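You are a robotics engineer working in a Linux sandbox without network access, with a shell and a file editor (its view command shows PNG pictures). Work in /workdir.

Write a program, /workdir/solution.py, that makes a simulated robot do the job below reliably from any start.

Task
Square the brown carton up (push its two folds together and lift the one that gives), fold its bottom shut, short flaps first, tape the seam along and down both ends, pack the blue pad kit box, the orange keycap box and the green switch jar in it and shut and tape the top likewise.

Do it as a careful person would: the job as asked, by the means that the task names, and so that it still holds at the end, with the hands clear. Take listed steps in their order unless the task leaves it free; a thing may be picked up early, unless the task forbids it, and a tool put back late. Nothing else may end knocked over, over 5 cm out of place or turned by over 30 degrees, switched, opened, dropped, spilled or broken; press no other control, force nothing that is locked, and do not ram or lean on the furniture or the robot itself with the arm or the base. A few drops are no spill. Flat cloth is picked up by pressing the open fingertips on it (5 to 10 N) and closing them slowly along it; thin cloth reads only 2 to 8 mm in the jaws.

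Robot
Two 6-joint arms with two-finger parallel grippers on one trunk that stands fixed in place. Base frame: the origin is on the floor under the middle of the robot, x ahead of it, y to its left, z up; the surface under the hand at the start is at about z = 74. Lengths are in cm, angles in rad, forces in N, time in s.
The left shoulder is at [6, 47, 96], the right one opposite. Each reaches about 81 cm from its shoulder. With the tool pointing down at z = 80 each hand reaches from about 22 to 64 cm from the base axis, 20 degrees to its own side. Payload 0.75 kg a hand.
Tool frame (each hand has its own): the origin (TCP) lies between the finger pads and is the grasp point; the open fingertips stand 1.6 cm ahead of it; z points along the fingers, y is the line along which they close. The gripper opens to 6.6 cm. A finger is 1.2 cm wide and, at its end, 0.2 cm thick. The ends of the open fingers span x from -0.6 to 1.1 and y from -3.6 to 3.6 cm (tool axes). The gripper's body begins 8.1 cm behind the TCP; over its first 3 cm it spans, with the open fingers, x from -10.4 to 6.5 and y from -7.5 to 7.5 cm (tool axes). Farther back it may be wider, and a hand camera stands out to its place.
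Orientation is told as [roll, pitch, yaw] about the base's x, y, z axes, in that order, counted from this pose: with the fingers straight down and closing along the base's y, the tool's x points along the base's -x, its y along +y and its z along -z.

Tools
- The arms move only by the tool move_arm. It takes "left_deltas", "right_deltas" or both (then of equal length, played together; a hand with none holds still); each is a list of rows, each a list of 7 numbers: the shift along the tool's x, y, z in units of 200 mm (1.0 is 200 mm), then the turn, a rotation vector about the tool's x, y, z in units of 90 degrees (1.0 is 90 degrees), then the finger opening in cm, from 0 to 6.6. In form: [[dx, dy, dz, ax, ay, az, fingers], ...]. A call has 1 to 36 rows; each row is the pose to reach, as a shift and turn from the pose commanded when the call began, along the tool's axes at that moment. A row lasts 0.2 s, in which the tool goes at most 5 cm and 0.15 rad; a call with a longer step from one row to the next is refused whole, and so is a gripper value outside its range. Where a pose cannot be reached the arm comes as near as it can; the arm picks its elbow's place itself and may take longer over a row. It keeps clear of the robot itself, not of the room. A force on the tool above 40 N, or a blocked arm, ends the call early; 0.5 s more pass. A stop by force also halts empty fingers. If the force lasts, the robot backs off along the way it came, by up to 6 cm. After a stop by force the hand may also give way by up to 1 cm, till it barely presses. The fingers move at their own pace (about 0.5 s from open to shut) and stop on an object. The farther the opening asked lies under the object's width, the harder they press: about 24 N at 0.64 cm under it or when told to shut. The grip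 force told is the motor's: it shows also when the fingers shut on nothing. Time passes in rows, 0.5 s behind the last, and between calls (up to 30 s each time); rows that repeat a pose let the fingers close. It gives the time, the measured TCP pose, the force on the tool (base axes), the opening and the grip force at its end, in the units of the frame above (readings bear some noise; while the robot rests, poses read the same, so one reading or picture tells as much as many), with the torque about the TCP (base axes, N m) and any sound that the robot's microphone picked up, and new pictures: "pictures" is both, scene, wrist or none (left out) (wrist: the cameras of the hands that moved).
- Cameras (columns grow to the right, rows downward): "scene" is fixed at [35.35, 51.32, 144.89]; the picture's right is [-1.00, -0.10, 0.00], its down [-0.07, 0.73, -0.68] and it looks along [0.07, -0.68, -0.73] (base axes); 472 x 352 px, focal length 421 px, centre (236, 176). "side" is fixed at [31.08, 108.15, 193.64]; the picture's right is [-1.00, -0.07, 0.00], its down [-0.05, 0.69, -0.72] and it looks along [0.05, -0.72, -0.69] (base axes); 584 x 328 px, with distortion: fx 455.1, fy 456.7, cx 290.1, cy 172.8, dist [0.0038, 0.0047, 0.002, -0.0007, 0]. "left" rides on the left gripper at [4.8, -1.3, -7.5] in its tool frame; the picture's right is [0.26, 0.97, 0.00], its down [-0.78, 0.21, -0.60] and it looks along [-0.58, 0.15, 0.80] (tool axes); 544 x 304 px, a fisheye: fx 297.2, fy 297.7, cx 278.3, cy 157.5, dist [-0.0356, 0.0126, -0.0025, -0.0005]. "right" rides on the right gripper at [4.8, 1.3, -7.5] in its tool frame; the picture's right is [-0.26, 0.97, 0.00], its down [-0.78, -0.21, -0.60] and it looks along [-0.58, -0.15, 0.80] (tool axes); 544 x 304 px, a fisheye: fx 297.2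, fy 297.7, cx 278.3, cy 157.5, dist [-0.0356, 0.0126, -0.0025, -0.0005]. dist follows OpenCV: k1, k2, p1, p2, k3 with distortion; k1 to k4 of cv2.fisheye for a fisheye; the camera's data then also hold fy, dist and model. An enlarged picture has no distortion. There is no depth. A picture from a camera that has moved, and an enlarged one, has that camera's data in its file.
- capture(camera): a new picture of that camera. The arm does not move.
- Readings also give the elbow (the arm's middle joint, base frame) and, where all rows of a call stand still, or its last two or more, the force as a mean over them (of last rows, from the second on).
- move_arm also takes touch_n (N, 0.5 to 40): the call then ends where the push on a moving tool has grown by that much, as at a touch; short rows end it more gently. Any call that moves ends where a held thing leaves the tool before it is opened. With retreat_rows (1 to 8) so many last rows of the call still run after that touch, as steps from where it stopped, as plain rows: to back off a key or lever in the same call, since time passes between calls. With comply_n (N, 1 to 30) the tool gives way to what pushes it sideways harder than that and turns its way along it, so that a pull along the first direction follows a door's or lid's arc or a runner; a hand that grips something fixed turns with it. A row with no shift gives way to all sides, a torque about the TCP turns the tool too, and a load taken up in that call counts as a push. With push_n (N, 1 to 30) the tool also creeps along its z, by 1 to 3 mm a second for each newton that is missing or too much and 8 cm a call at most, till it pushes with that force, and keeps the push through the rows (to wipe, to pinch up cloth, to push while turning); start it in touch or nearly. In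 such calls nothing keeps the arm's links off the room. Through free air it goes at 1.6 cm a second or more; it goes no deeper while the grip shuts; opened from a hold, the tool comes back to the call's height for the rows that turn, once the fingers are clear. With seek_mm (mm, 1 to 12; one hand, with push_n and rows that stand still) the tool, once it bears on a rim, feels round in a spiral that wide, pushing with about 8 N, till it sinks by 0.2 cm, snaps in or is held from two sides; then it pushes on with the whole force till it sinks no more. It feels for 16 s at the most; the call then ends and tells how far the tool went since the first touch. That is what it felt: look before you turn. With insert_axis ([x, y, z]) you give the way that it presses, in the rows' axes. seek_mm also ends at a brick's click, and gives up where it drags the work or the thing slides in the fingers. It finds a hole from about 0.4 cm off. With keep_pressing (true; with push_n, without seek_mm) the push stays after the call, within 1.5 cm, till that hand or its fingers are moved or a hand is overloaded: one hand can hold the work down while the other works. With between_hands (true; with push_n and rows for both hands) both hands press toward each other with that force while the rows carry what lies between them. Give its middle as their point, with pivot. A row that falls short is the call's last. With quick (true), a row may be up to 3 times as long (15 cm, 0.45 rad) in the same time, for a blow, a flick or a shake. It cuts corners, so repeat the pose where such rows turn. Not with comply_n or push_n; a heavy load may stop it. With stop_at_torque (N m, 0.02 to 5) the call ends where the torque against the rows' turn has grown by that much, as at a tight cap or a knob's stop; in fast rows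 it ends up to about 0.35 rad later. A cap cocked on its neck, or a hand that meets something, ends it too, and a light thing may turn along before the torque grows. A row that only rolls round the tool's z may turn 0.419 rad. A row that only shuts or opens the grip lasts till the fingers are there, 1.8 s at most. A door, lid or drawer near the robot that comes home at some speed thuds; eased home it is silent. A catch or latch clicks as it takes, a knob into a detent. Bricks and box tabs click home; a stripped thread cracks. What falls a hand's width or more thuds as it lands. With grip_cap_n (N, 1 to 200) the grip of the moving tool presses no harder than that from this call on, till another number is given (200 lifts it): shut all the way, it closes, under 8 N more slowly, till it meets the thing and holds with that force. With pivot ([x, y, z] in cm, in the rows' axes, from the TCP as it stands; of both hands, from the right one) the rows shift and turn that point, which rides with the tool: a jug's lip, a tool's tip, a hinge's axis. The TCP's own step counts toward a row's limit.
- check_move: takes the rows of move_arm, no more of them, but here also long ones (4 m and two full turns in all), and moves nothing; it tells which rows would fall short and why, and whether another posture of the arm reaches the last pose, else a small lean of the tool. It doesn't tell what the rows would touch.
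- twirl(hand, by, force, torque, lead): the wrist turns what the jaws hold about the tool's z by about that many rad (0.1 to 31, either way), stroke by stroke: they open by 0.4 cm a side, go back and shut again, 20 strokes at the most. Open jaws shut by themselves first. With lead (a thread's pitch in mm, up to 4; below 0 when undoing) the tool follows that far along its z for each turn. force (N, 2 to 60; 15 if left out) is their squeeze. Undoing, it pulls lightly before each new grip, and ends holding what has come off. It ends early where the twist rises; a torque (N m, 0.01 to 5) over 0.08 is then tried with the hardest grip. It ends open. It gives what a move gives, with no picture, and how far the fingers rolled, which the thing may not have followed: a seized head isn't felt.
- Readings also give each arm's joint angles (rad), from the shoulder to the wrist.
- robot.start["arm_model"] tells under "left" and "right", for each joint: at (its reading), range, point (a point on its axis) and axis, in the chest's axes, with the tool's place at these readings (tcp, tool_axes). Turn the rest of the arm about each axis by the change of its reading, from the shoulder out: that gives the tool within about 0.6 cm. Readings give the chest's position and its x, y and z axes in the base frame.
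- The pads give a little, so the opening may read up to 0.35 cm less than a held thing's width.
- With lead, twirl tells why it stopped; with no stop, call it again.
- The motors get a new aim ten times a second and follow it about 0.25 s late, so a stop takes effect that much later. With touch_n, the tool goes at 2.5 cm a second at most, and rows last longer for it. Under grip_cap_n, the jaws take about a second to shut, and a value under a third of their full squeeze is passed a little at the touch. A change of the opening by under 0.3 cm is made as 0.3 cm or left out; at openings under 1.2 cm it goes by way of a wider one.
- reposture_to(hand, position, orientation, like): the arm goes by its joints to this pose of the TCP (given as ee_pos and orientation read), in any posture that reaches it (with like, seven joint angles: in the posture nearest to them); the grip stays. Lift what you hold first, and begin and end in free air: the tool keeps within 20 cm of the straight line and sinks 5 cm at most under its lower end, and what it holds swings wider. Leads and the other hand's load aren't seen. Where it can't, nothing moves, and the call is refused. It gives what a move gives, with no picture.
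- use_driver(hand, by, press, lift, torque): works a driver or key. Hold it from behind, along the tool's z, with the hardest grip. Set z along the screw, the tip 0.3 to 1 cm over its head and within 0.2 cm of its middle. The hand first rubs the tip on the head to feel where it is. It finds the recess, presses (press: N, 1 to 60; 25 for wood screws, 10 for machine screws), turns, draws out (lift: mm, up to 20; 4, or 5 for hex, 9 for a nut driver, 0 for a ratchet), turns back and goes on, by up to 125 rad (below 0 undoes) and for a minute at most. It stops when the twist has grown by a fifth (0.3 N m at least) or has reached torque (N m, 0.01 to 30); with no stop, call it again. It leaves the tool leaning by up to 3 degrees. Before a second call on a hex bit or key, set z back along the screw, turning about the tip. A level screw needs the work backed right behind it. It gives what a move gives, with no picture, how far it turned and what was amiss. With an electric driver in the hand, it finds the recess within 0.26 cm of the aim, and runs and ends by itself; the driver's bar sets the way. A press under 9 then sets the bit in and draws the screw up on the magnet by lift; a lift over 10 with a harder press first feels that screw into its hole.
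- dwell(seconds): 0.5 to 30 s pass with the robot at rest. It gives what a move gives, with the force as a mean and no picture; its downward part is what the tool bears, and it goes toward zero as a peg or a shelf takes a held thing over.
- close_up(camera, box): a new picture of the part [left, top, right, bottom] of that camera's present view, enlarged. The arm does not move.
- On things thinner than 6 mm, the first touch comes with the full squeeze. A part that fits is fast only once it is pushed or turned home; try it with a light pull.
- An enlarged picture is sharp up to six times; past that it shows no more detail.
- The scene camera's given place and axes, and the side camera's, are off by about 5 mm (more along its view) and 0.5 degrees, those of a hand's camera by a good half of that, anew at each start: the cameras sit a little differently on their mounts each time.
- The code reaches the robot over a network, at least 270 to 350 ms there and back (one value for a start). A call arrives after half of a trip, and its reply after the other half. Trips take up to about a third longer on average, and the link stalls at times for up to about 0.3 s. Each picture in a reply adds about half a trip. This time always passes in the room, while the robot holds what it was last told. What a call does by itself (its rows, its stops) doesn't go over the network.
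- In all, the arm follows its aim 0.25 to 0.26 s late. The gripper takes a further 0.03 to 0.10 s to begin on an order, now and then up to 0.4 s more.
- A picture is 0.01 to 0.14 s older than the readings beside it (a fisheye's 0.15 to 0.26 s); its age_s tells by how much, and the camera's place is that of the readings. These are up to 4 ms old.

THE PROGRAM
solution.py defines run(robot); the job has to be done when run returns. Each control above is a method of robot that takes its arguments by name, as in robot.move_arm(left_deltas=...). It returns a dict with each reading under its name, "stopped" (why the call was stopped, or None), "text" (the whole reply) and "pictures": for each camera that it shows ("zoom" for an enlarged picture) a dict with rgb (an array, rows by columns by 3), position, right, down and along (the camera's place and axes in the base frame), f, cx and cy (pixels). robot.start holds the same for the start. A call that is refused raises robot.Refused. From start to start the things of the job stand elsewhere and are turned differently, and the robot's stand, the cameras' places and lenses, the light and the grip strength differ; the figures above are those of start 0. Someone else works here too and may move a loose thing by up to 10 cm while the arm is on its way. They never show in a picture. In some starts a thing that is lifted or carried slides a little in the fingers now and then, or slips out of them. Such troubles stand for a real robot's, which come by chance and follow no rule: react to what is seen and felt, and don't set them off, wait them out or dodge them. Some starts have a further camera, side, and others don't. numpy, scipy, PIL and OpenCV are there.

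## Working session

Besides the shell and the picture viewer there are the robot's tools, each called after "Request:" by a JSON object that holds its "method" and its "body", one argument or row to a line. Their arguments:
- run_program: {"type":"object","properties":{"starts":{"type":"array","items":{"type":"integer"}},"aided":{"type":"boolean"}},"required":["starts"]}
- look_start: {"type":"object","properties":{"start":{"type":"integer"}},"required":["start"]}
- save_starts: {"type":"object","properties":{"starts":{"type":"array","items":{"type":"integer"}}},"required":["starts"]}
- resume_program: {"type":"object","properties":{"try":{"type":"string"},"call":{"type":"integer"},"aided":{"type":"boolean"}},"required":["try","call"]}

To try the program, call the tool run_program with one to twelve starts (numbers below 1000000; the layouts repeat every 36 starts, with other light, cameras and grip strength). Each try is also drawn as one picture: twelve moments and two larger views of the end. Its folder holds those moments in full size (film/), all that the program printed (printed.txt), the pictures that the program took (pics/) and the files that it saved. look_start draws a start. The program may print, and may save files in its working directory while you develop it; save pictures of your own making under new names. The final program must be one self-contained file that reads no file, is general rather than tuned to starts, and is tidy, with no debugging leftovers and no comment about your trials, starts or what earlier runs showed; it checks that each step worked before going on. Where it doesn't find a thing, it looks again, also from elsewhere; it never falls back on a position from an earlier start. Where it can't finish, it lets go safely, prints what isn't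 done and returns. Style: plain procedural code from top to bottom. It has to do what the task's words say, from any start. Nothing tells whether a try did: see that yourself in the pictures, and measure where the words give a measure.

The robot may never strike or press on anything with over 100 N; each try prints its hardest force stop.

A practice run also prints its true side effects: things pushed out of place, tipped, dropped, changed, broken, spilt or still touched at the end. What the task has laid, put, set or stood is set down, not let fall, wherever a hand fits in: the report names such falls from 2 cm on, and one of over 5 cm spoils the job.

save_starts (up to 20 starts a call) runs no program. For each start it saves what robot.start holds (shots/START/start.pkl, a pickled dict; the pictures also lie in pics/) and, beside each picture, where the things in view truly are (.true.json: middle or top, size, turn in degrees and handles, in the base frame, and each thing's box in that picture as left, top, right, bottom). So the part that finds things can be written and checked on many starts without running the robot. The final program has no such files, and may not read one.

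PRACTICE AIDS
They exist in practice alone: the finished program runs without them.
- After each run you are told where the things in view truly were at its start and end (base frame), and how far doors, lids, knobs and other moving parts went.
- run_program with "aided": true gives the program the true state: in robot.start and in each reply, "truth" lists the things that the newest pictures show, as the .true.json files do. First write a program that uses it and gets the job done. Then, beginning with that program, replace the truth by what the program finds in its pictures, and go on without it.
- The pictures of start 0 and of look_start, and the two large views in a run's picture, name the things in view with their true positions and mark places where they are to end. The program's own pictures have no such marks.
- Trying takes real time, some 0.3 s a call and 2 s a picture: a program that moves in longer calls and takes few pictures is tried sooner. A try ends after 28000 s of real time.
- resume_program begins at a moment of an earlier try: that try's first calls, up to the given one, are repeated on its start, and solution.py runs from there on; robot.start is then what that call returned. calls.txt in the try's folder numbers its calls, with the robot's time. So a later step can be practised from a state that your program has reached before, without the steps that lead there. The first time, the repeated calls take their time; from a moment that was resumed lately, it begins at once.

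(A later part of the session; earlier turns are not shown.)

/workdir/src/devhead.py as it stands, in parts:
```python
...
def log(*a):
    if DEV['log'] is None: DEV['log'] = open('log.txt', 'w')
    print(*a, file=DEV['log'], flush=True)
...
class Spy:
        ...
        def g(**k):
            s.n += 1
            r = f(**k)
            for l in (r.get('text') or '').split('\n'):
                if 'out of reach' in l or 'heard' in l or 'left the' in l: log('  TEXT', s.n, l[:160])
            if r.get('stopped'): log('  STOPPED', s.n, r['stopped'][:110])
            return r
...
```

Request:
{"method": "run_program", "body": {
  "starts": [0,6,3,14,21,29],
  "aided": true
}}

```text
start 0: the program ran to its end; ended at 238 s after 195 calls; force stops 0; side effects: none; picture: runs/041_start0/film.png
truly, at the start (base frame, cm): brown carton middle [39.6, -15.0, 74.2], turned -97.0 degrees; blue pad kit box middle [33.4, 8.4, 75.9], turned 163.0 degrees; brown carton inside top [35.2, -14.4, 81.8], turned -97.0 degrees; orange keycap box middle [45.7, 14.4, 75.3], turned -87.0 degrees; green switch jar middle [53.6, 9.1, 76.2], turned -69.0 degrees; brown carton back wall middle [37.7, -29.8, 75.1], turned to 178.0 degrees (shut 90.0, open 0.0); brown carton back bottom flap middle [28.9, -28.7, 75.1], turned to 0.0 degrees (shut 90.0, open 0.0); brown carton front bottom flap middle [30.8, -13.9, 74.2], turned to 0.0 degrees (shut 90.0, open 0.0); brown carton left wall middle [40.0, -11.5, 74.8], turned to 2.0 degrees (shut 90.0, open 0.0); brown carton left bottom flap middle [31.6, -10.4, 74.8], turned to 0.0 degrees (shut 90.0, open 0.0); brown carton back top flap middle [46.5, -31.0, 75.1], turned to 0.0 degrees (shut 90.0, open 0.0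); brown carton front top flap middle [48.4, -16.1, 74.2], turned to 0.0 degrees (shut 90.0, open 0.0); brown carton left top flap middle [48.5, -12.5, 74.8], turned to 0.0 degrees (shut 90.0, open 0.0); leaflet middle [73.2, -20.8, 87.3], turned -109.0 degrees
truly, at the end (base frame, cm): brown carton middle [35.6, 3.3, 86.6], turned 163.0 degrees; blue pad kit box middle [30.4, 21.7, 75.9], turned 91.0 degrees; brown carton inside top [33.4, -4.1, 91.1], turned 163.0 degrees; orange keycap box middle [50.4, 20.9, 75.3], turned -45.0 degrees; green switch jar middle [39.5, 27.1, 76.3], turned -60.0 degrees; brown carton back bottom flap middle [30.4, -11.3, 95.5], turned to -1.4 degrees (shut 90.0, open 0.0); brown carton right bottom flap middle [22.3, -0.7, 95.1], turned to 0.0 degrees (shut 90.0, open 0.0); brown carton left bottom flap middle [43.7, -7.2, 95.1], turned to 0.4 degrees (shut 90.0, open 0.0); brown carton back wall middle [30.4, -11.2, 86.6], turned to 93.3 degrees (shut 90.0, open 0.0); brown carton front bottom flap middle [35.6, 3.2, 95.5], turned to 1.2 degrees (shut 90.0, open 0.0); brown carton right wall middle [22.3, -0.7, 86.6], turned to 86.7 degrees (shut 90.0, open 0.0); brown carton left wall middle [43.7, -7.2, 86.6], turned to 86.7 degrees (shut 90.0, open 0.0); brown carton back top flap middle [30.4, -11.2, 77.8], turned to -0.3 degrees (shut 90.0, open 0.0); brown carton right top flap middle [22.3, -0.7, 78.2], turned to -0.0 degrees (shut 90.0, open 0.0); brown carton left top flap middle [43.7, -7.2, 78.2], turned to 0.0 degrees (shut 90.0, open 0.0); brown carton front top flap middle [35.6, 3.2, 77.8], turned to 1.3 degrees (shut 90.0, open 0.0)
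truly, parts that move: brown carton back wall turns from 90 (shut) to 0 (open) degrees: 178 at the start, 46.9 to 178 on the way, 93.3 at the end; brown carton back bottom flap turns from 90 (shut) to 0 (open) degrees: 0 at the start, -6.5 to 0.4 on the way, -1.4 at the end; brown carton front bottom flap turns from 90 (shut) to 0 (open) degrees: 0 at the start, 0 to 1.3 on the way, 1.2 at the end; brown carton left wall turns from 90 (shut) to 0 (open) degrees: 2 at the start, 2 to 133.1 on the way, 86.7 at the end; brown carton left bottom flap turns from 90 (shut) to 0 (open) degrees: 0 at the start, 0 to 0.4 on the way, 0.4 at the end; brown carton back top flap turns from 90 (shut) to 0 (open) degrees: 0 at the start, -3.4 to 0 on the way, -0.3 at the end; brown carton front top flap turns from 90 (shut) to 0 (open) degrees: 0 at the start, 0 to 1.3 on the way, 1.3 at the end; brown carton left top flap turns from 90 (shut) to 0 (open) degrees: 0 at the start, 0 to 0 on the way, 0 at the end

start 6: the program ran to its end; ended at 237 s after 199 calls; force stops 0; side effects: none; picture: runs/041_start6/film.png
truly, at the start (base frame, cm): brown carton middle [47.3, -4.0, 74.2], turned -90.0 degrees; blue pad kit box middle [37.4, 24.0, 75.9], turned 142.0 degrees; brown carton inside top [42.8, -4.0, 81.8], turned -90.0 degrees; orange keycap box middle [49.8, 21.0, 75.3], turned -90.0 degrees; green switch jar middle [60.3, 19.0, 76.2], turned -90.0 degrees; brown carton front bottom flap middle [38.4, -4.0, 74.2], turned to 0.0 degrees (shut 90.0, open 0.0); brown carton left bottom flap middle [38.8, -0.5, 74.8], turned to 0.0 degrees (shut 90.0, open 0.0); brown carton back bottom flap middle [38.4, -19.0, 75.1], turned to 0.0 degrees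 (shut 90.0, open 0.0); brown carton left wall middle [47.3, -0.5, 74.8], turned to 2.0 degrees (shut 90.0, open 0.0); brown carton right bottom flap middle [38.8, -22.5, 74.4], turned to -0.0 degrees (shut 90.0, open 0.0); brown carton back wall middle [47.3, -19.0, 75.1], turned to 178.0 degrees (shut 90.0, open 0.0); brown carton right wall middle [47.3, -22.5, 74.4], turned to 2.0 degrees (shut 90.0, open 0.0); brown carton left top flap middle [55.8, -0.5, 74.8], turned to 0.0 degrees (shut 90.0, open 0.0); brown carton front top flap middle [56.2, -4.0, 74.2], turned to 0.0 degrees (shut 90.0, open 0.0); brown carton back top flap middle [56.2, -19.0, 75.1], turned to 0.0 degrees (shut 90.0, open 0.0); green plug middle [48.4, 48.5, 74.5], turned -90.0 degrees
truly, at the end (base frame, cm): brown carton middle [37.6, 1.8, 86.6], turned 158.0 degrees; blue pad kit box middle [31.0, 21.6, 75.9], turned 89.0 degrees; brown carton inside top [34.6, -5.3, 91.1], turned 158.0 degrees; orange keycap box middle [49.8, 21.0, 75.3], turned -90.0 degrees; green switch jar middle [41.2, 27.1, 76.3], turned -90.0 degrees; brown carton back bottom flap middle [31.4, -12.3, 95.5], turned to -0.3 degrees (shut 90.0, open 0.0); brown carton left bottom flap middle [44.8, -9.4, 95.1], turned to 0.4 degrees (shut 90.0, open 0.0); brown carton right bottom flap middle [24.1, -0.9, 95.1], turned to -0.0 degrees (shut 90.0, open 0.0); brown carton back wall middle [31.4, -12.2, 86.6], turned to 91.5 degrees (shut 90.0, open 0.0); brown carton front bottom flap middle [37.5, 1.8, 95.5], turned to 0.3 degrees (shut 90.0, open 0.0); brown carton left wall middle [44.8, -9.4, 86.6], turned to 88.5 degrees (shut 90.0, open 0.0); brown carton right wall middle [24.1, -1.0, 86.6], turned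 to 88.5 degrees (shut 90.0, open 0.0); brown carton back top flap middle [31.4, -12.3, 77.8], turned to -1.2 degrees (shut 90.0, open 0.0); brown carton left top flap middle [44.8, -9.4, 78.2], turned to 0.0 degrees (shut 90.0, open 0.0); brown carton right top flap middle [24.1, -0.9, 78.2], turned to -0.0 degrees (shut 90.0, open 0.0); brown carton front top flap middle [37.5, 1.8, 77.8], turned to 0.5 degrees (shut 90.0, open 0.0)
truly, parts that move: brown carton front bottom flap turns from 90 (shut) to 0 (open) degrees: 0 at the start, 0 to 0.3 on the way, 0.3 at the end; brown carton left bottom flap turns from 90 (shut) to 0 (open) degrees: 0 at the start, 0 to 0.4 on the way, 0.4 at the end; brown carton back bottom flap turns from 90 (shut) to 0 (open) degrees: 0 at the start, -0.3 to 0.1 on the way, -0.3 at the end; brown carton left wall turns from 90 (shut) to 0 (open) degrees: 2 at the start, 2 to 133.9 on the way, 88.5 at the end; brown carton right bottom flap turns from 90 (shut) to 0 (open) degrees: -0 at the start, -0 to -0 on the way, -0 at the end; brown carton back wall turns from 90 (shut) to 0 (open) degrees: 178 at the start, 46.1 to 178 on the way, 91.5 at the end; brown carton right wall turns from 90 (shut) to 0 (open) degrees: 2 at the start, 2 to 133.9 on the way, 88.5 at the end; brown carton left top flap turns from 90 (shut) to 0 (open) degrees: 0 at the start, 0 to 0 on the way, 0 at the end

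start 3: the program ran to its end; ended at 307 s after 241 calls; force stops 0; side effects: none; picture: runs/041_start3/film.png
truly, at the start (base frame, cm): brown carton middle [36.3, -21.1, 74.2], turned -78.0 degrees; blue pad kit box middle [26.2, 10.4, 75.9], turned -55.0 degrees; brown carton inside top [32.0, -22.1, 81.8], turned -78.0 degrees; orange keycap box middle [39.9, 3.9, 75.3], turned 55.0 degrees; green switch jar middle [50.4, 4.8, 76.2], turned -115.0 degrees; brown carton back wall middle [39.5, -35.8, 75.1], turned to 178.0 degrees (shut 90.0, open 0.0); brown carton back bottom flap middle [30.8, -37.7, 75.1], turned to 0.0 degrees (shut 90.0, open 0.0); brown carton back top flap middle [48.2, -33.9, 75.1], turned to 0.0 degrees (shut 90.0, open 0.0); brown carton left top flap middle [43.9, -15.9, 74.8], turned to 0.0 degrees (shut 90.0, open 0.0); brown carton left wall middle [35.6, -17.7, 74.8], turned to 2.0 degrees (shut 90.0, open 0.0); brown carton front bottom flap middle [27.6, -23.0, 74.2], turned to 0.0 degrees (shut 90.0, open 0.0); brown carton left bottom flap middle [27.3, -19.5, 74.8], turned to 0.0 degrees (shut 90.0, open 0.0); brown carton front top flap middle [45.0, -19.3, 74.2], turned to 0.0 degrees (shut 90.0, open 0.0); red tape gun middle [39.8, -55.5, 76.9], turned -18.0 degrees; green plug middle [38.4, 33.5, 74.5], turned -90.0 degrees; leaflet middle [67.5, -21.1, 87.3], turned -96.0 degrees
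truly, at the end (base frame, cm): brown carton middle [38.0, 2.1, 86.6], turned 157.0 degrees; blue pad kit box middle [29.4, 21.2, 75.9], turned -89.0 degrees; brown carton inside top [35.0, -5.0, 91.1], turned 157.0 degrees; orange keycap box middle [51.3, 18.9, 75.3], turned 91.0 degrees; green switch jar middle [42.5, 26.1, 76.3], turned 120.0 degrees; brown carton back bottom flap middle [31.8, -12.1, 95.5], turned to -1.3 degrees (shut 90.0, open 0.0); brown carton right bottom flap middle [24.6, -0.6, 95.1], turned to 0.0 degrees (shut 90.0, open 0.0); brown carton back wall middle [31.9, -12.0, 86.6], turned to 90.4 degrees (shut 90.0, open 0.0); brown carton left bottom flap middle [45.2, -9.3, 95.1], turned to 0.4 degrees (shut 90.0, open 0.0); brown carton front bottom flap middle [38.0, 2.1, 95.5], turned to 0.0 degrees (shut 90.0, open 0.0); brown carton right wall middle [24.6, -0.6, 86.6], turned to 89.6 degrees (shut 90.0, open 0.0); brown carton left wall middle [45.2, -9.3, 86.6], turned to 89.6 degrees (shut 90.0, open 0.0); brown carton back top flap middle [31.8, -12.0, 77.8], turned to -0.6 degrees (shut 90.0, open 0.0); brown carton right top flap middle [24.6, -0.6, 78.2], turned to -0.0 degrees (shut 90.0, open 0.0); brown carton left top flap middle [45.2, -9.3, 78.2], turned to 0.0 degrees (shut 90.0, open 0.0); brown carton front top flap middle [37.9, 2.0, 77.8], turned to 1.4 degrees (shut 90.0, open 0.0)
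truly, parts that move: brown carton back wall turns from 90 (shut) to 0 (open) degrees: 178 at the start, 45 to 178 on the way, 90.4 at the end; brown carton back bottom flap turns from 90 (shut) to 0 (open) degrees: 0 at the start, -2.7 to 0.1 on the way, -1.3 at the end; brown carton back top flap turns from 90 (shut) to 0 (open) degrees: 0 at the start, -5.6 to 0 on the way, -0.6 at the end; brown carton left top flap turns from 90 (shut) to 0 (open) degrees: 0 at the start, 0 to 0 on the way, 0 at the end; brown carton left wall turns from 90 (shut) to 0 (open) degrees: 2 at the start, 2 to 135 on the way, 89.6 at the end; brown carton front bottom flap turns from 90 (shut) to 0 (open) degrees: 0 at the start, 0 to 0 on the way, 0 at the end; brown carton left bottom flap turns from 90 (shut) to 0 (open) degrees: 0 at the start, 0 to 0.4 on the way, 0.4 at the end; brown carton front top flap turns from 90 (shut) to 0 (open) degrees: 0 at the start, 0 to 1.4 on the way, 1.4 at the end

start 14: the program ran to its end; ended at 278 s after 225 calls; force stops 1, the hardest at 40 N; side effects: none; picture: runs/041_start14/film.png
truly, at the start (base frame, cm): brown carton middle [46.5, -7.2, 74.2], turned -89.0 degrees; blue pad kit box middle [36.4, 26.7, 75.9], turned -45.0 degrees; brown carton inside top [42.1, -7.3, 81.8], turned -89.0 degrees; orange keycap box middle [48.4, 14.1, 75.3], turned 97.0 degrees; green switch jar middle [58.0, 15.0, 76.2], turned -88.0 degrees; brown carton front bottom flap middle [37.6, -7.4, 74.2], turned to 0.0 degrees (shut 90.0, open 0.0); brown carton left bottom flap middle [37.9, -3.9, 74.8], turned to 0.0 degrees (shut 90.0, open 0.0); brown carton back bottom flap middle [38.0, -22.4, 75.1], turned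 to 0.0 degrees (shut 90.0, open 0.0); brown carton left wall middle [46.4, -3.7, 74.8], turned to 2.0 degrees (shut 90.0, open 0.0); brown carton back wall middle [46.9, -22.2, 75.1], turned to 178.0 degrees (shut 90.0, open 0.0); brown carton left top flap middle [54.9, -3.5, 74.8], turned to 0.0 degrees (shut 90.0, open 0.0); brown carton front top flap middle [55.4, -7.0, 74.2], turned to 0.0 degrees (shut 90.0, open 0.0); brown carton back top flap middle [55.7, -22.0, 75.1], turned to 0.0 degrees (shut 90.0, open 0.0); green plug middle [48.4, 48.5, 74.5], turned -90.0 degrees; green cable middle [38.8, 53.5, 74.3]; red tape gun middle [50.4, -40.4, 76.9], turned 0.0 degrees
truly, at the end (base frame, cm): brown carton middle [38.7, 0.6, 86.6], turned 157.0 degrees; blue pad kit box middle [31.2, 24.1, 75.9], turned -91.0 degrees; brown carton inside top [35.6, -6.4, 91.1], turned 157.0 degrees; orange keycap box middle [52.5, 24.2, 75.3], turned 179.0 degrees; green switch jar middle [41.2, 29.1, 76.3], turned -90.0 degrees; brown carton back bottom flap middle [32.2, -13.4, 95.5], turned to -1.2 degrees (shut 90.0, open 0.0); brown carton right bottom flap middle [25.2, -1.9, 95.1], turned to -0.0 degrees (shut 90.0, open 0.0); brown carton left bottom flap middle [45.7, -10.8, 95.1], turned to 0.3 degrees (shut 90.0, open 0.0); brown carton back wall middle [32.2, -13.3, 86.6], turned to 91.7 degrees (shut 90.0, open 0.0); brown carton front bottom flap middle [38.7, 0.6, 95.5], turned to 0.0 degrees (shut 90.0, open 0.0); brown carton right wall middle [25.2, -1.9, 86.6], turned to 88.3 degrees (shut 90.0, open 0.0); brown carton left wall middle [45.7, -10.8, 86.6], turned to 88.3 degrees (shut 90.0, open 0.0); brown carton back top flap middle [32.2, -13.4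, 77.8], turned to -1.1 degrees (shut 90.0, open 0.0); brown carton right top flap middle [25.2, -1.9, 78.2], turned to -0.0 degrees (shut 90.0, open 0.0); brown carton left top flap middle [45.7, -10.8, 78.2], turned to 0.0 degrees (shut 90.0, open 0.0); brown carton front top flap middle [38.7, 0.6, 77.8], turned to 0.7 degrees (shut 90.0, open 0.0)
truly, parts that move: brown carton front bottom flap turns from 90 (shut) to 0 (open) degrees: 0 at the start, 0 to 0 on the way, 0 at the end; brown carton left bottom flap turns from 90 (shut) to 0 (open) degrees: 0 at the start, 0 to 0.4 on the way, 0.3 at the end; brown carton back bottom flap turns from 90 (shut) to 0 (open) degrees: 0 at the start, -2.7 to 0.2 on the way, -1.2 at the end; brown carton left wall turns from 90 (shut) to 0 (open) degrees: 2 at the start, 2 to 135 on the way, 88.3 at the end; brown carton back wall turns from 90 (shut) to 0 (open) degrees: 178 at the start, 45 to 178 on the way, 91.7 at the end; brown carton left top flap turns from 90 (shut) to 0 (open) degrees: 0 at the start, 0 to 0 on the way, 0 at the end; brown carton front top flap turns from 90 (shut) to 0 (open) degrees: 0 at the start, 0 to 0.9 on the way, 0.7 at the end; brown carton back top flap turns from 90 (shut) to 0 (open) degrees: 0 at the start, -6.6 to 0 on the way, -1.1 at the end

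start 21: the program ran to its end; ended at 286 s after 244 calls; force stops 2, the hardest at 43 N; side effects: none; picture: runs/041_start21/film.png
truly, at the start (base frame, cm): brown carton middle [32.3, -5.3, 74.2], turned -89.0 degrees; blue pad kit box middle [26.2, 12.6, 75.9], turned 170.0 degrees; brown carton inside top [27.8, -5.4, 81.8], turned -89.0 degrees; orange keycap box middle [40.6, 23.0, 75.3], turned -61.0 degrees; green switch jar middle [50.3, 14.0, 76.2], turned -90.0 degrees; brown carton left wall middle [32.2, -1.8, 74.8], turned to 2.0 degrees (shut 90.0, open 0.0); brown carton left top flap middle [40.7, -1.7, 74.8], turned to 0.0 degrees (shut 90.0, open 0.0); brown carton front top flap middle [41.1, -5.2, 74.2], turned to 0.0 degrees (shut 90.0, open 0.0); brown carton back wall middle [32.5, -20.3, 75.1], turned to 178.0 degrees (shut 90.0, open 0.0); brown carton left bottom flap middle [23.7, -1.9, 74.8], turned to 0.0 degrees (shut 90.0, open 0.0); brown carton back top flap middle [41.3, -20.2, 75.1], turned to 0.0 degrees (shut 90.0, open 0.0); brown carton front bottom flap middle [23.4, -5.5, 74.2], turned to 0.0 degrees (shut 90.0, open 0.0); brown carton back bottom flap middle [23.6, -20.4, 75.1], turned to 0.0 degrees (shut 90.0, open 0.0); brown carton right wall middle [32.5, -23.9, 74.4], turned to 2.0 degrees (shut 90.0, open 0.0); brown carton right top flap middle [41.0, -23.7, 74.4], turned to -0.0 degrees (shut 90.0, open 0.0); brown carton right bottom flap middle [24.0, -24.0, 74.4], turned to -0.0 degrees (shut 90.0, open 0.0)
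truly, at the end (base frame, cm): brown carton middle [38.9, -14.8, 74.2], turned -91.0 degrees; blue pad kit box middle [29.1, 20.6, 75.9], turned 88.0 degrees; brown carton inside top [34.5, -14.7, 81.8], turned -91.0 degrees; orange keycap box middle [40.7, 26.6, 75.3], turned 0.0 degrees; green switch jar middle [50.3, 14.0, 76.2], turned -90.0 degrees; red tape gun middle [39.2, -49.7, 76.9], turned -16.0 degrees; brown carton right wall middle [38.5, -33.4, 74.4], turned to 2.0 degrees (shut 90.0, open 0.0); brown carton right top flap middle [47.0, -33.5, 74.4], turned to -0.0 degrees (shut 90.0, open 0.0); brown carton back wall middle [38.6, -29.8, 75.1], turned to 178.0 degrees (shut 90.0, open 0.0); brown carton right bottom flap middle [30.0, -33.2, 74.4], turned to 0.0 degrees (shut 90.0, open 0.0); brown carton back top flap middle [47.5, -30.0, 75.1], turned to 0.0 degrees (shut 90.0, open 0.0); brown carton back bottom flap middle [29.7, -29.6, 75.1], turned to 0.0 degrees (shut 90.0, open 0.0); brown carton front top flap middle [47.8, -15.0, 74.2], turned to 0.0 degrees (shut 90.0, open 0.0); green plug middle [38.4, 43.5, 74.5], turned -90.0 degrees; brown carton front bottom flap middle [30.1, -14.6, 74.2], turned to 0.0 degrees (shut 90.0, open 0.0); green cable middle [28.8, 48.5, 74.3]
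truly, parts that move: brown carton left wall turns from 90 (shut) to 0 (open) degrees: 2 at the start, 2 to 2 on the way, 2 at the end; brown carton left top flap turns from 90 (shut) to 0 (open) degrees: 0 at the start, 0 to 0 on the way, 0 at the end; brown carton front top flap turns from 90 (shut) to 0 (open) degrees: 0 at the start, 0 to 0 on the way, 0 at the end; brown carton back wall turns from 90 (shut) to 0 (open) degrees: 178 at the start, 178 to 178 on the way, 178 at the end; brown carton left bottom flap turns from 90 (shut) to 0 (open) degrees: 0 at the start, 0 to 0.4 on the way, 0.4 at the end; brown carton back top flap turns from 90 (shut) to 0 (open) degrees: 0 at the start, 0 to 0 on the way, 0 at the end; brown carton front bottom flap turns from 90 (shut) to 0 (open) degrees: 0 at the start, 0 to 0 on the way, 0 at the end; brown carton back bottom flap turns from 90 (shut) to 0 (open) degrees: 0 at the start, 0 to 0 on the way, 0 at the end

start 29: the program ran to its end; ended at 318 s after 247 calls; force stops 0; side effects: none; picture: runs/041_start29/film.png
truly, at the start (base frame, cm): brown carton middle [43.1, 2.8, 74.2], turned -86.0 degrees; blue pad kit box middle [25.8, 18.1, 75.9], turned -99.0 degrees; brown carton inside top [38.6, 2.4, 81.8], turned -86.0 degrees; orange keycap box middle [39.2, 25.6, 75.3], turned -46.0 degrees; green switch jar middle [51.8, 18.8, 76.2], turned -100.0 degrees; brown carton front bottom flap middle [34.2, 2.1, 74.2], turned to 0.0 degrees (shut 90.0, open 0.0); brown carton left bottom flap middle [34.4, 5.7, 74.8], turned to 0.0 degrees (shut 90.0, open 0.0); brown carton back bottom flap middle [35.3, -12.8, 75.1], turned to 0.0 degrees (shut 90.0, open 0.0); brown carton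 right bottom flap middle [36.0, -16.3, 74.4], turned to -0.0 degrees (shut 90.0, open 0.0); brown carton left wall middle [42.8, 6.3, 74.8], turned to 2.0 degrees (shut 90.0, open 0.0); brown carton back wall middle [44.2, -12.2, 75.1], turned to 178.0 degrees (shut 90.0, open 0.0); brown carton right wall middle [44.5, -15.7, 74.4], turned to 2.0 degrees (shut 90.0, open 0.0); brown carton front top flap middle [52.0, 3.4, 74.2], turned to 0.0 degrees (shut 90.0, open 0.0); brown carton left top flap middle [51.3, 6.9, 74.8], turned to 0.0 degrees (shut 90.0, open 0.0); brown carton back top flap middle [53.1, -11.5, 75.1], turned to 0.0 degrees (shut 90.0, open 0.0); brown carton right top flap middle [52.9, -15.1, 74.4], turned to -0.0 degrees (shut 90.0, open 0.0)
truly, at the end (base frame, cm): brown carton middle [37.3, 1.4, 86.6], turned 161.0 degrees; blue pad kit box middle [28.2, 21.8, 75.9], turned -90.0 degrees; brown carton inside top [34.8, -5.9, 91.1], turned 161.0 degrees; orange keycap box middle [39.4, 27.3, 75.3], turned 1.0 degrees; green switch jar middle [51.8, 18.8, 76.2], turned -100.0 degrees; brown carton back bottom flap middle [31.9, -13.1, 95.5], turned to -1.3 degrees (shut 90.0, open 0.0); brown carton right bottom flap middle [24.0, -2.1, 95.1], turned to -0.1 degrees (shut 90.0, open 0.0); brown carton left bottom flap middle [45.1, -9.5, 95.1], turned to 0.2 degrees (shut 90.0, open 0.0); brown carton back wall middle [31.9, -13.0, 86.6], turned to 91.4 degrees (shut 90.0, open 0.0); brown carton front bottom flap middle [37.3, 1.4, 95.5], turned to 0.2 degrees (shut 90.0, open 0.0); brown carton right wall middle [24.0, -2.1, 86.6], turned to 88.6 degrees (shut 90.0, open 0.0); brown carton left wall middle [45.2, -9.5, 86.6], turned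 to 88.6 degrees (shut 90.0, open 0.0); brown carton back top flap middle [31.9, -13.1, 77.8], turned to -1.6 degrees (shut 90.0, open 0.0); brown carton right top flap middle [24.0, -2.1, 78.2], turned to -0.1 degrees (shut 90.0, open 0.0); brown carton left top flap middle [45.2, -9.5, 78.2], turned to 0.0 degrees (shut 90.0, open 0.0); brown carton front top flap middle [37.3, 1.3, 77.8], turned to 1.0 degrees (shut 90.0, open 0.0)
truly, parts that move: brown carton front bottom flap turns from 90 (shut) to 0 (open) degrees: 0 at the start, 0 to 0.2 on the way, 0.2 at the end; brown carton left bottom flap turns from 90 (shut) to 0 (open) degrees: 0 at the start, 0 to 0.4 on the way, 0.2 at the end; brown carton back bottom flap turns from 90 (shut) to 0 (open) degrees: 0 at the start, -2.3 to 0.3 on the way, -1.3 at the end; brown carton right bottom flap turns from 90 (shut) to 0 (open) degrees: -0 at the start, -0.1 to -0 on the way, -0.1 at the end; brown carton left wall turns from 90 (shut) to 0 (open) degrees: 2 at the start, 2 to 135 on the way, 88.6 at the end; brown carton back wall turns from 90 (shut) to 0 (open) degrees: 178 at the start, 45 to 178 on the way, 91.4 at the end; brown carton right wall turns from 90 (shut) to 0 (open) degrees: 2 at the start, 2 to 135 on the way, 88.6 at the end; brown carton front top flap turns from 90 (shut) to 0 (open) degrees: 0 at the start, 0 to 1.4 on the way, 1 at the end
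```

```bash
cd /workdir && cat > lg.sh <<'EOF'
#!/bin/bash
# usage: lg.sh RUN [from-pattern] [grep -v pattern]
cd /workdir; for d in runs/$1*; do echo "#### $d"; sed -n "/${2:-.}/,\$p" $d/log.txt | grep -vE "${3:-^aside|took|^flat}" | sed -E "s/(ba|fr|le|ri)[BT]=-?[01] //g; s/ +/ /g; s/\[ /[/g" | cut -c1-170; done
EOF
chmod +x lg.sh; ./lg.sh 041 dragged '^==|hover|^ *in l|^ *90 l|pressed|132 r'; ./lg.sh 041_start21 dragged | grep hover | head -20
```

```text
#### runs/041_start0
dragged [39.5 -9.1 74. ] -90.0 [39. -9. 74.]
lift [0.9, 0.43]
 in r p=[40.1 -37. 76.2] err=[0.2 -0.9 0.2] F=[-7. -7. 9.] o=1.12 g=0.4
 pop l p=[40.7 1.7 76. ] err=[0.8 1. -0.1] F=[-11. 19. 8.] o=0.0 g=18.3
 pop r p=[40.5 -36.5 77.5] err=[0.6 -2.2 -0.3] F=[-2. -13. -4.] o=0.9 g=0.0
pop: t=155 c=[40.2 -17.6 75.2] az=-91 w=[1. -0. -0.] leW=7 
 90 r p=[40.2 -21.8 90.3] err=[0.3 -0.3 -0.1] F=[-7. -6. 0.] o=1.07 g=0.0
90: t=164 c=[39.7 -9.4 82.1] az=-89 w=[1. 0. 0.] leW=91 
press 1.46 True
132: t=174 c=[39.7 -4.6 79.9] az=-89 w=[1. 0. -0.] leW=133 
squared: t=196 c=[39.6 -9.9 81.8] az=-89 w=[1. 0. -0.] leW=90 
 pinch r p=[35.6 -9.4 90.7] err=[0.2 0.6 1.2] F=[-2. -4. 12.] o=0.3 g=23.5
standing: t=234 c=[33. -3.9 86.6] az=163 w=[-0. -0. -1.] leW=87 
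#### runs/041_start14
dragged [46.5 -7.2 74. ] -89.0 [39. -2.1 74. ]
 STOPPED 143 stopped in row 4 (right hand): the force on the tool passed its limit at 40 N (the readings are from after the
lift [1.41, 3.04]
 in r p=[41. -37.2 78.8] err=[0.5 -0.3 0.4] F=[1. -1. 1.] o=1.06 g=0.2
 pop l p=[40.8 -0.5 77.9] err=[0.7 -0.4 1.3] F=[-7. 8. 3.] o=0.0 g=19.8
 pop r p=[40.7 -35.5 80.7] err=[0.3 -0.3 0.2] F=[-2. -2. -4.] o=1.06 g=0.2
pop: t=153 c=[39.9 -17.5 67.4] az=-89 w=[1. 0. -0.] leW=2 
 90 r p=[40.6 -22.6 93.3] err=[0.3 -0.2 0.3] F=[-7. -3. -0.] o=1.06 g=0.0
90: t=162 c=[39.9 -17.5 67.4] az=-89 w=[1. 0. -0.] leW=2 
press 3.33 False
squared: t=174 c=[39.9 -17.5 67.4] az=-89 w=[1. 0. -0.] leW=2 
lift [0.18, 0.13]
 in r p=[41. -30.9 75.9] err=[0.5 -1.3 0.1] F=[-10. -10. 13.] o=1.39 g=1.1
 pop l p=[41.5 8.7 75.7] err=[1.4 1.4 0.3] F=[-10. 20. 14.] o=0.0 g=19.7
 pop r p=[41.3 -30.2 77.1] err=[0.9 -2.4 -0.5] F=[-5. -14. 0.] o=1.15 g=0.1
pop: t=199 c=[40.5 -10.5 75.2] az=-90 w=[1. -0. -0.] leW=6 
 90 r p=[40.9 -15.3 90.3] err=[0.6 -0.3 0.3] F=[-5. -6. 6.] o=1.39 g=0.5
90: t=208 c=[40.1 -2.5 81.9] az=-90 w=[1. -0. -0.] leW=90 
press 0.9 True
132: t=217 c=[40. 1.7 79.7] az=-91 w=[1. -0. -0.] leW=135 
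squared: t=238 c=[39.8 -4.1 81.8] az=-91 w=[1. -0. -0.] leW=93 
 pinch r p=[35.8 -3.5 89.8] err=[0.2 0.1 0.3] F=[-2. -4. 7.] o=0.28 g=26.2
standing: t=275 c=[35.5 -6.4 86.6] az=157 w=[-0. -0. -1.] leW=88 
#### runs/041_start21
dragged [38.7 -8.7 74. ] -89.0 [39. -9. 74.]
lift [0.34, 1.74]
 in r p=[39.2 -35.6 77.4] err=[-0.2 -0.1 0. ] F=[1. -2. 0.] o=1.1 g=0.0
 pop l p=[39.3 1.2 76.1] err=[0.3 0.1 0.6] F=[-6. 8. 4.] o=0.0 g=20.9
 pop r p=[39. -33.9 78.9] err=[-0.4 -0. -0.3] F=[-2. -1. -4.] o=1.1 g=0.1
pop: t=134 c=[38.8 -18.6 74.7] az=-90 w=[1. -0. -0.] leW=2 
 90 r p=[39.1 -21.1 91.6] err=[-0.1 -0.1 -0.1] F=[-5. -4. -0.] o=1.1 g=0.1
90: t=142 c=[38.8 -18.6 74.7] az=-90 w=[1. -0. -0.] leW=2 
press 3.04 False
squared: t=153 c=[38.8 -18.6 74.7] az=-90 w=[1. -0. -0.] leW=2 
 STOPPED 162 stopped in row 4 (right hand): the force on the tool passed its limit at 40 N (the readings are from after the
lift [1.87, 3.29]
 in r p=[39.5 -38.3 79.1] err=[0.3 -0.1 0.2] F=[6. -1. -4.] o=1.4 g=0.1
 pop l p=[39.8 -1.9 79.4] err=[0.6 -0.6 2.4] F=[-8. 10. 3.] o=0.0 g=20.9
 pop r p=[39.4 -36.4 81. ] err=[0.2 0. 0.2] F=[3. -2. -3.] o=1.4 g=0.0
pop: t=174 c=[38.8 -18.6 74.7] az=-90 w=[1. -0. -0.] leW=2 
 90 r p=[39.3 -23.5 93.4] err=[0.1 0.1 0.3] F=[-7. -4. -1.] o=1.4 g=0.0
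90: t=183 c=[38.8 -18.6 74.7] az=-90 w=[1. -0. -0.] leW=2 
press 2.98 False
squared: t=196 c=[38.8 -18.6 74.7] az=-90 w=[1. -0. -0.] leW=2 
lift [0.58, 2.18]
 in r p=[39.4 -38.1 77.8] err=[0.2 -0.2 0.1] F=[2. -2. -1.] o=0.81 g=0.1
 pop l p=[39.5 -1.2 75.8] err=[0.3 0.1 0.1] F=[-8. 9. 4.] o=0.0 g=21.1
 pop r p=[39. -36.4 79.3] err=[-0.1 -0.2 -0.2] F=[3. -1. -4.] o=0.81 g=0.1
pop: t=218 c=[38.8 -20.9 74.7] az=-90 w=[1. -0. -0.] leW=2 
 90 r p=[39.1 -23.5 91.9] err=[-0.1 -0.2 -0.2] F=[-6. -4. -0.] o=0.81 g=0.2
90: t=226 c=[38.8 -20.9 74.7] az=-90 w=[1. -0. -0.] leW=2 
press 3.78 False
squared: t=237 c=[38.8 -20.9 74.7] az=-90 w=[1. -0. -0.] leW=2 
 STOPPED 217 stopped in row 4 (right hand): the force on the tool passed its limit at 43 N (the readings are from after the
lift [0.2, 3.45]
 in r p=[39.1 -40.5 78.8] err=[-0. -0.2 -0.2] F=[5. -2. -2.] o=1.1 g=0.1
 pop l p=[40.5 -2.5 75.6] err=[1.3 1.1 0.2] F=[-10. 19. 13.] o=0.0 g=21.6
 pop r p=[39. -38.9 80.5] err=[-0.1 -0.3 -0.4] F=[6. -2. -4.] o=1.1 g=0.1
pop: t=257 c=[38.8 -22.3 74.7] az=-91 w=[1. -0. -0.] leW=2 
 90 r p=[39.2 -25.9 93. ] err=[0.1 -0.1 -0.3] F=[-6. -3. -1.] o=1.1 g=0.0
90: t=266 c=[38.8 -22.3 74.7] az=-91 w=[1. -0. -0.] leW=2 
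press 4.02 False
squared: t=277 c=[38.8 -22.3 74.7] az=-91 w=[1. -0. -0.] leW=2 
FAILED square
#### runs/041_start29
dragged [39.6 -8.4 74. ] -89.0 [39. -9. 74.]
lift [1.13, 0.05]
 in r p=[40.7 -37.2 75.8] err=[0.4 -1.9 0.1] F=[-5. -14. 14.] o=1.14 g=0.6
 pop l p=[40. 1.2 76.9] err=[0. -0.3 0.6] F=[-7. 7. 2.] o=0.0 g=14.9
 pop r p=[40.1 -33.8 77.3] err=[-0.2 -0.1 -0.2] F=[-2. -0. -4.] o=1.1 g=0.0
pop: t=146 c=[39.7 -15.4 74.7] az=-89 w=[1. 0. -0.] leW=2 
 90 r p=[40. -20.9 89.9] err=[-0.1 -0.1 -0.1] F=[-6. -4. 1.] o=1.1 g=0.1
90: t=154 c=[39.7 -15.4 74.7] az=-89 w=[1. 0. -0.] leW=2 
press 3.31 False
squared: t=166 c=[39.7 -15.4 74.7] az=-89 w=[1. 0. -0.] leW=2 
lift [0.4, -0.01]
 in r p=[40.8 -35.6 75.9] err=[0.5 -0.7 0.4] F=[-6. -5. 10.] o=1.41 g=0.0
 pop l p=[40. 2.1 75.8] err=[0.2 0.1 0.3] F=[-7. 9. 4.] o=0.0 g=15.2
 pop r p=[40.2 -33.3 77.4] err=[-0. -0. -0.1] F=[-1. -1. -1.] o=1.41 g=0.1
pop: t=190 c=[39.5 -15. 74.7] az=-90 w=[1. -0. -0.] leW=2 
 90 r p=[40. -20.4 89.9] err=[-0.1 -0.1 0. ] F=[-6. -3. -0.] o=1.41 g=0.0
90: t=199 c=[39.4 -14.3 74.7] az=-89 w=[1. 0. -0.] leW=2 
press 3.73 False
squared: t=211 c=[39.3 -14.2 74.7] az=-89 w=[1. 0. -0.] leW=2 
lift [-0.33, 0.21]
 in r p=[40.3 -33.9 75.9] err=[0.4 -0.4 0.2] F=[-4. -4. 3.] o=0.77 g=0.0
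 pop l p=[41. 4.6 75. ] err=[1.5 1.4 0.2] F=[-10. 19. 12.] o=0.0 g=13.9
 pop r p=[40.7 -34.2 77.3] err=[0.8 -2.3 -0.3] F=[-1. -14. -3.] o=0.55 g=0.2
pop: t=237 c=[40. -14.8 75.3] az=-90 w=[1. -0. -0.] leW=7 
 90 r p=[40.2 -19.4 90.5] err=[0.4 -0.4 0.3] F=[-5. -6. 3.] o=0.79 g=0.2
90: t=246 c=[39.6 -6.9 82. ] az=-91 w=[1. -0. -0.] leW=90 
press 0.96 True
132: t=256 c=[39.3 -2.3 79.7] az=-90 w=[1. -0. -0.] leW=135 
squared: t=278 c=[39.3 -7.6 81.8] az=-89 w=[1. 0. -0.] leW=93 
 pinch r p=[35.2 -7. 89.8] err=[0.1 0.2 0.3] F=[-2. -5. 5.] o=0.29 g=20.6
standing: t=315 c=[34.6 -5.8 86.6] az=161 w=[-0. -0. -1.] leW=89 
#### runs/041_start3
dragged [39.1 -9. 74. ] -90.0 [39. -9. 74.]
lift [-0.1, 0.08]
 in r p=[39.8 -36. 75.8] err=[0.1 -0.2 0.2] F=[-3. -1. 2.] o=1.1 g=0.0
 pop l p=[40.9 2.2 75.3] err=[1.5 1.3 0.3] F=[-8. 19. 12.] o=0.0 g=26.1
 pop r p=[39.9 -36.3 77. ] err=[0.2 -2.1 -0.5] F=[-2. -12. -3.] o=0.94 g=0.1
pop: t=194 c=[39.5 -17.2 75.2] az=-91 w=[1. -0. -0.] leW=6 
 90 r p=[39.9 -21.8 90. ] err=[0.3 -0.5 -0. ] F=[-6. -5. 2.] o=1.1 g=0.2
90: t=202 c=[39.2 -9.2 82. ] az=-89 w=[1. 0. -0.] leW=90 
press 1.26 True
squared: t=210 c=[39.1 -15.2 78.9] az=-90 w=[1. -0. -0.] leW=37 
 90 r p=[39.5 -19.6 90.2] err=[0. -0.3 -0.1] F=[-7. -6. 0.] o=4.53 g=0.9
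90: t=234 c=[39.2 -9.4 82. ] az=-89 w=[1. 0. -0.] leW=92 
press 1.33 True
132: t=246 c=[39.6 -3.4 79.7] az=-90 w=[1. -0. -0.] leW=135 
squared: t=268 c=[39.5 -8.1 81.8] az=-91 w=[1. -0. -0.] leW=93 
 pinch r p=[35.2 -7.1 90.8] err=[-0.1 0.6 1.3] F=[-1. -1. 11.] o=0.28 g=32.6
standing: t=304 c=[35. -5. 86.6] az=157 w=[-0. -0. -1.] leW=90 
#### runs/041_start6
dragged [39.6 -4.1 74. ] -90.0 [39. -4.4 74. ]
lift [0.35, 0.15]
 in r p=[40.9 -31.6 76. ] err=[0.7 -0.6 0.3] F=[-7. -6. 8.] o=1.06 g=0.0
 pop l p=[40.8 7.4 75.7] err=[0.9 1.6 0.2] F=[-12. 23. 16.] o=0.0 g=22.9
 pop r p=[41.4 -31.8 77.4] err=[1.2 -2.4 -0.2] F=[-4. -15. 1.] o=0.87 g=0.1
pop: t=158 c=[40.4 -12. 75.3] az=-90 w=[1. -0. -0.] leW=8 
 90 r p=[40.6 -16.7 90.4] err=[0.5 -0.2 0.4] F=[-5. -7. 3.] o=1.1 g=0.0
90: t=166 c=[39.8 -4. 82. ] az=-91 w=[1. -0. -0.] leW=90 
press 0.87 True
132: t=175 c=[39. 0.6 79.8] az=-90 w=[1. -0. -0.] leW=133 
squared: t=197 c=[38.7 -4.9 81.8] az=-90 w=[1. -0. -0.] leW=91 
 pinch r p=[34.5 -4.6 89.6] err=[-0.1 0.3 0. ] F=[-1. -2. 2.] o=0.27 g=28.8
standing: t=235 c=[34.5 -5.2 86.6] az=158 w=[-0. -0. -1.] leW=88 
 hover [0.08, -0.03] [0.23, 0.12]
 hover [0.32, -0.06] [0.5, 0.09]
 hover [0.17, -0.11] [0.62, 0.04]
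 hover [0.07, -0.12] [0.64, 0.03]
 hover [0.03, -0.13] [0.62, 0.02]
 hover [0.83, 0.11] [0.98, 0.26]
 hover [1.38, 0.04] [2.31, 0.25]
 hover [0.13, 0.04] [2.39, 0.25]
 hover [0.04, 0.0] [2.38, 0.21]
 hover [0.04, -0.02] [2.38, 0.19]
 hover [-0.1, -0.01] [0.05, 0.14]
 hover [-0.04, 0.0] [0.11, 0.15]
 hover [-0.06, -0.03] [0.09, 0.12]
 hover [-0.09, -0.06] [0.06, 0.09]
 hover [-0.11, -0.06] [0.04, 0.09]
 hover [0.01, -0.06] [0.16, 0.09]
 hover [-0.01, -0.21] [0.14, -0.06]
 hover [0.0, -0.3] [0.15, -0.15]
 hover [0.01, -0.34] [0.16, -0.19]
 hover [0.0, -0.39] [0.15, -0.24]
```

```bash
cd /workdir && python3 - <<'EOF'
import json,glob,numpy as np
for n in range(36):
    T={t['name']:t for f in glob.glob(f'shots/{n}/pics/*.true.json') for t in json.load(open(f))['things']}
    c=T.get('brown carton'); g=T.get('red tape gun')
    cams=[f.split('_')[-1][:-10] for f in glob.glob(f'shots/{n}/pics/*.true.json')]
    oth={k:np.round(t['centre'][:2]).astype(int).tolist() for k,t in T.items() if 'carton' not in k and 'gun' not in k and 'box' not in k and 'jar' not in k}
    print(n, c and (c['centre'][:2],c['yaw']), g and (g['centre'][:2],g['yaw']), 'side' in cams, oth)
EOF
```

```text
0 ([39.6, -15.0], -97.0) None True {'leaflet': [73, -21]}
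1 ([46.6, -10.5], -107.0) None True {}
2 ([37.3, -19.0], -90.0) None True {}
3 ([36.3, -21.1], -78.0) ([39.8, -55.5], -18.0) True {'green plug': [38, 34], 'leaflet': [68, -21]}
4 None None True {}
5 ([36.0, -18.3], -83.0) ([47.8, -56.2], -25.0) True {'leaflet': [66, -18], 'green plug': [38, 38]}
6 ([47.3, -4.0], -90.0) None True {'green plug': [48, 48]}
7 ([37.3, -19.0], -90.0) ([39.3, -57.0], -10.0) True {}
8 ([37.8, -6.9], -85.0) None True {'leaflet': [63, -13], 'green plug': [38, 44]}
9 ([43.0, -13.8], -82.0) None True {}
10 None None True {'green plug': [43, 44]}
11 ([40.8, -8.8], -103.0) None True {}
12 ([43.1, -11.8], -73.0) None True {}
13 ([46.0, -19.7], -83.0) None True {'green plug': [43, 38]}
14 ([46.5, -7.2], -89.0) ([50.4, -40.4], 0.0) True {'green plug': [48, 48], 'green cable': [39, 54]}
15 ([40.2, -7.3], -99.0) None True {'leaflet': [70, -14], 'green plug': [43, 44]}
16 ([41.9, -14.7], -100.0) None True {'green plug': [43, 38], 'leaflet': [69, -19], 'green cable': [34, 44]}
17 ([42.3, -9.0], -90.0) ([44.3, -47.0], -10.0) True {'green plug': [43, 44], 'green cable': [34, 48]}
18 ([50.4, -16.1], -106.0) None True {}
19 ([48.2, -4.4], -87.0) None True {}
20 ([41.7, -5.2], -76.0) None True {'green plug': [38, 44]}
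21 ([32.3, -5.3], -89.0) None True {}
22 ([38.0, -5.5], -104.0) None True {}
23 ([39.0, -12.4], -96.0) None True {'green plug': [38, 38]}
24 ([40.2, 1.9], -109.0) None True {'green plug': [38, 48], 'second keyboard half': [50, 54]}
25 ([43.5, -15.7], -74.0) ([55.6, -52.6], 12.0) True {'leaflet': [78, -15], 'green plug': [48, 38]}
26 ([33.5, -1.1], -70.0) None True {}
27 ([41.9, -18.0], -88.0) None True {}
28 ([46.4, -6.2], -106.0) None True {'green plug': [43, 48], 'green cable': [34, 54], 'leaflet': [70, -14]}
29 ([43.1, 2.8], -86.0) None True {}
30 ([47.3, -14.0], -90.0) None True {'blue cable': [38, 63], 'blue plug': [48, 72], 'yellow plug': [48, 77]}
31 ([39.8, -22.2], -86.0) None True {}
32 ([37.3, -4.0], -90.0) None True {}
33 ([33.3, -21.9], -76.0) None True {}
34 ([40.7, -17.4], -64.0) ([43.6, -51.1], -24.0) True {'leaflet': [73, -22]}
35 ([45.1, -16.6], -119.0) None True {'leaflet': [72, -20], 'green plug': [43, 34], 'green cable': [34, 38]}
```

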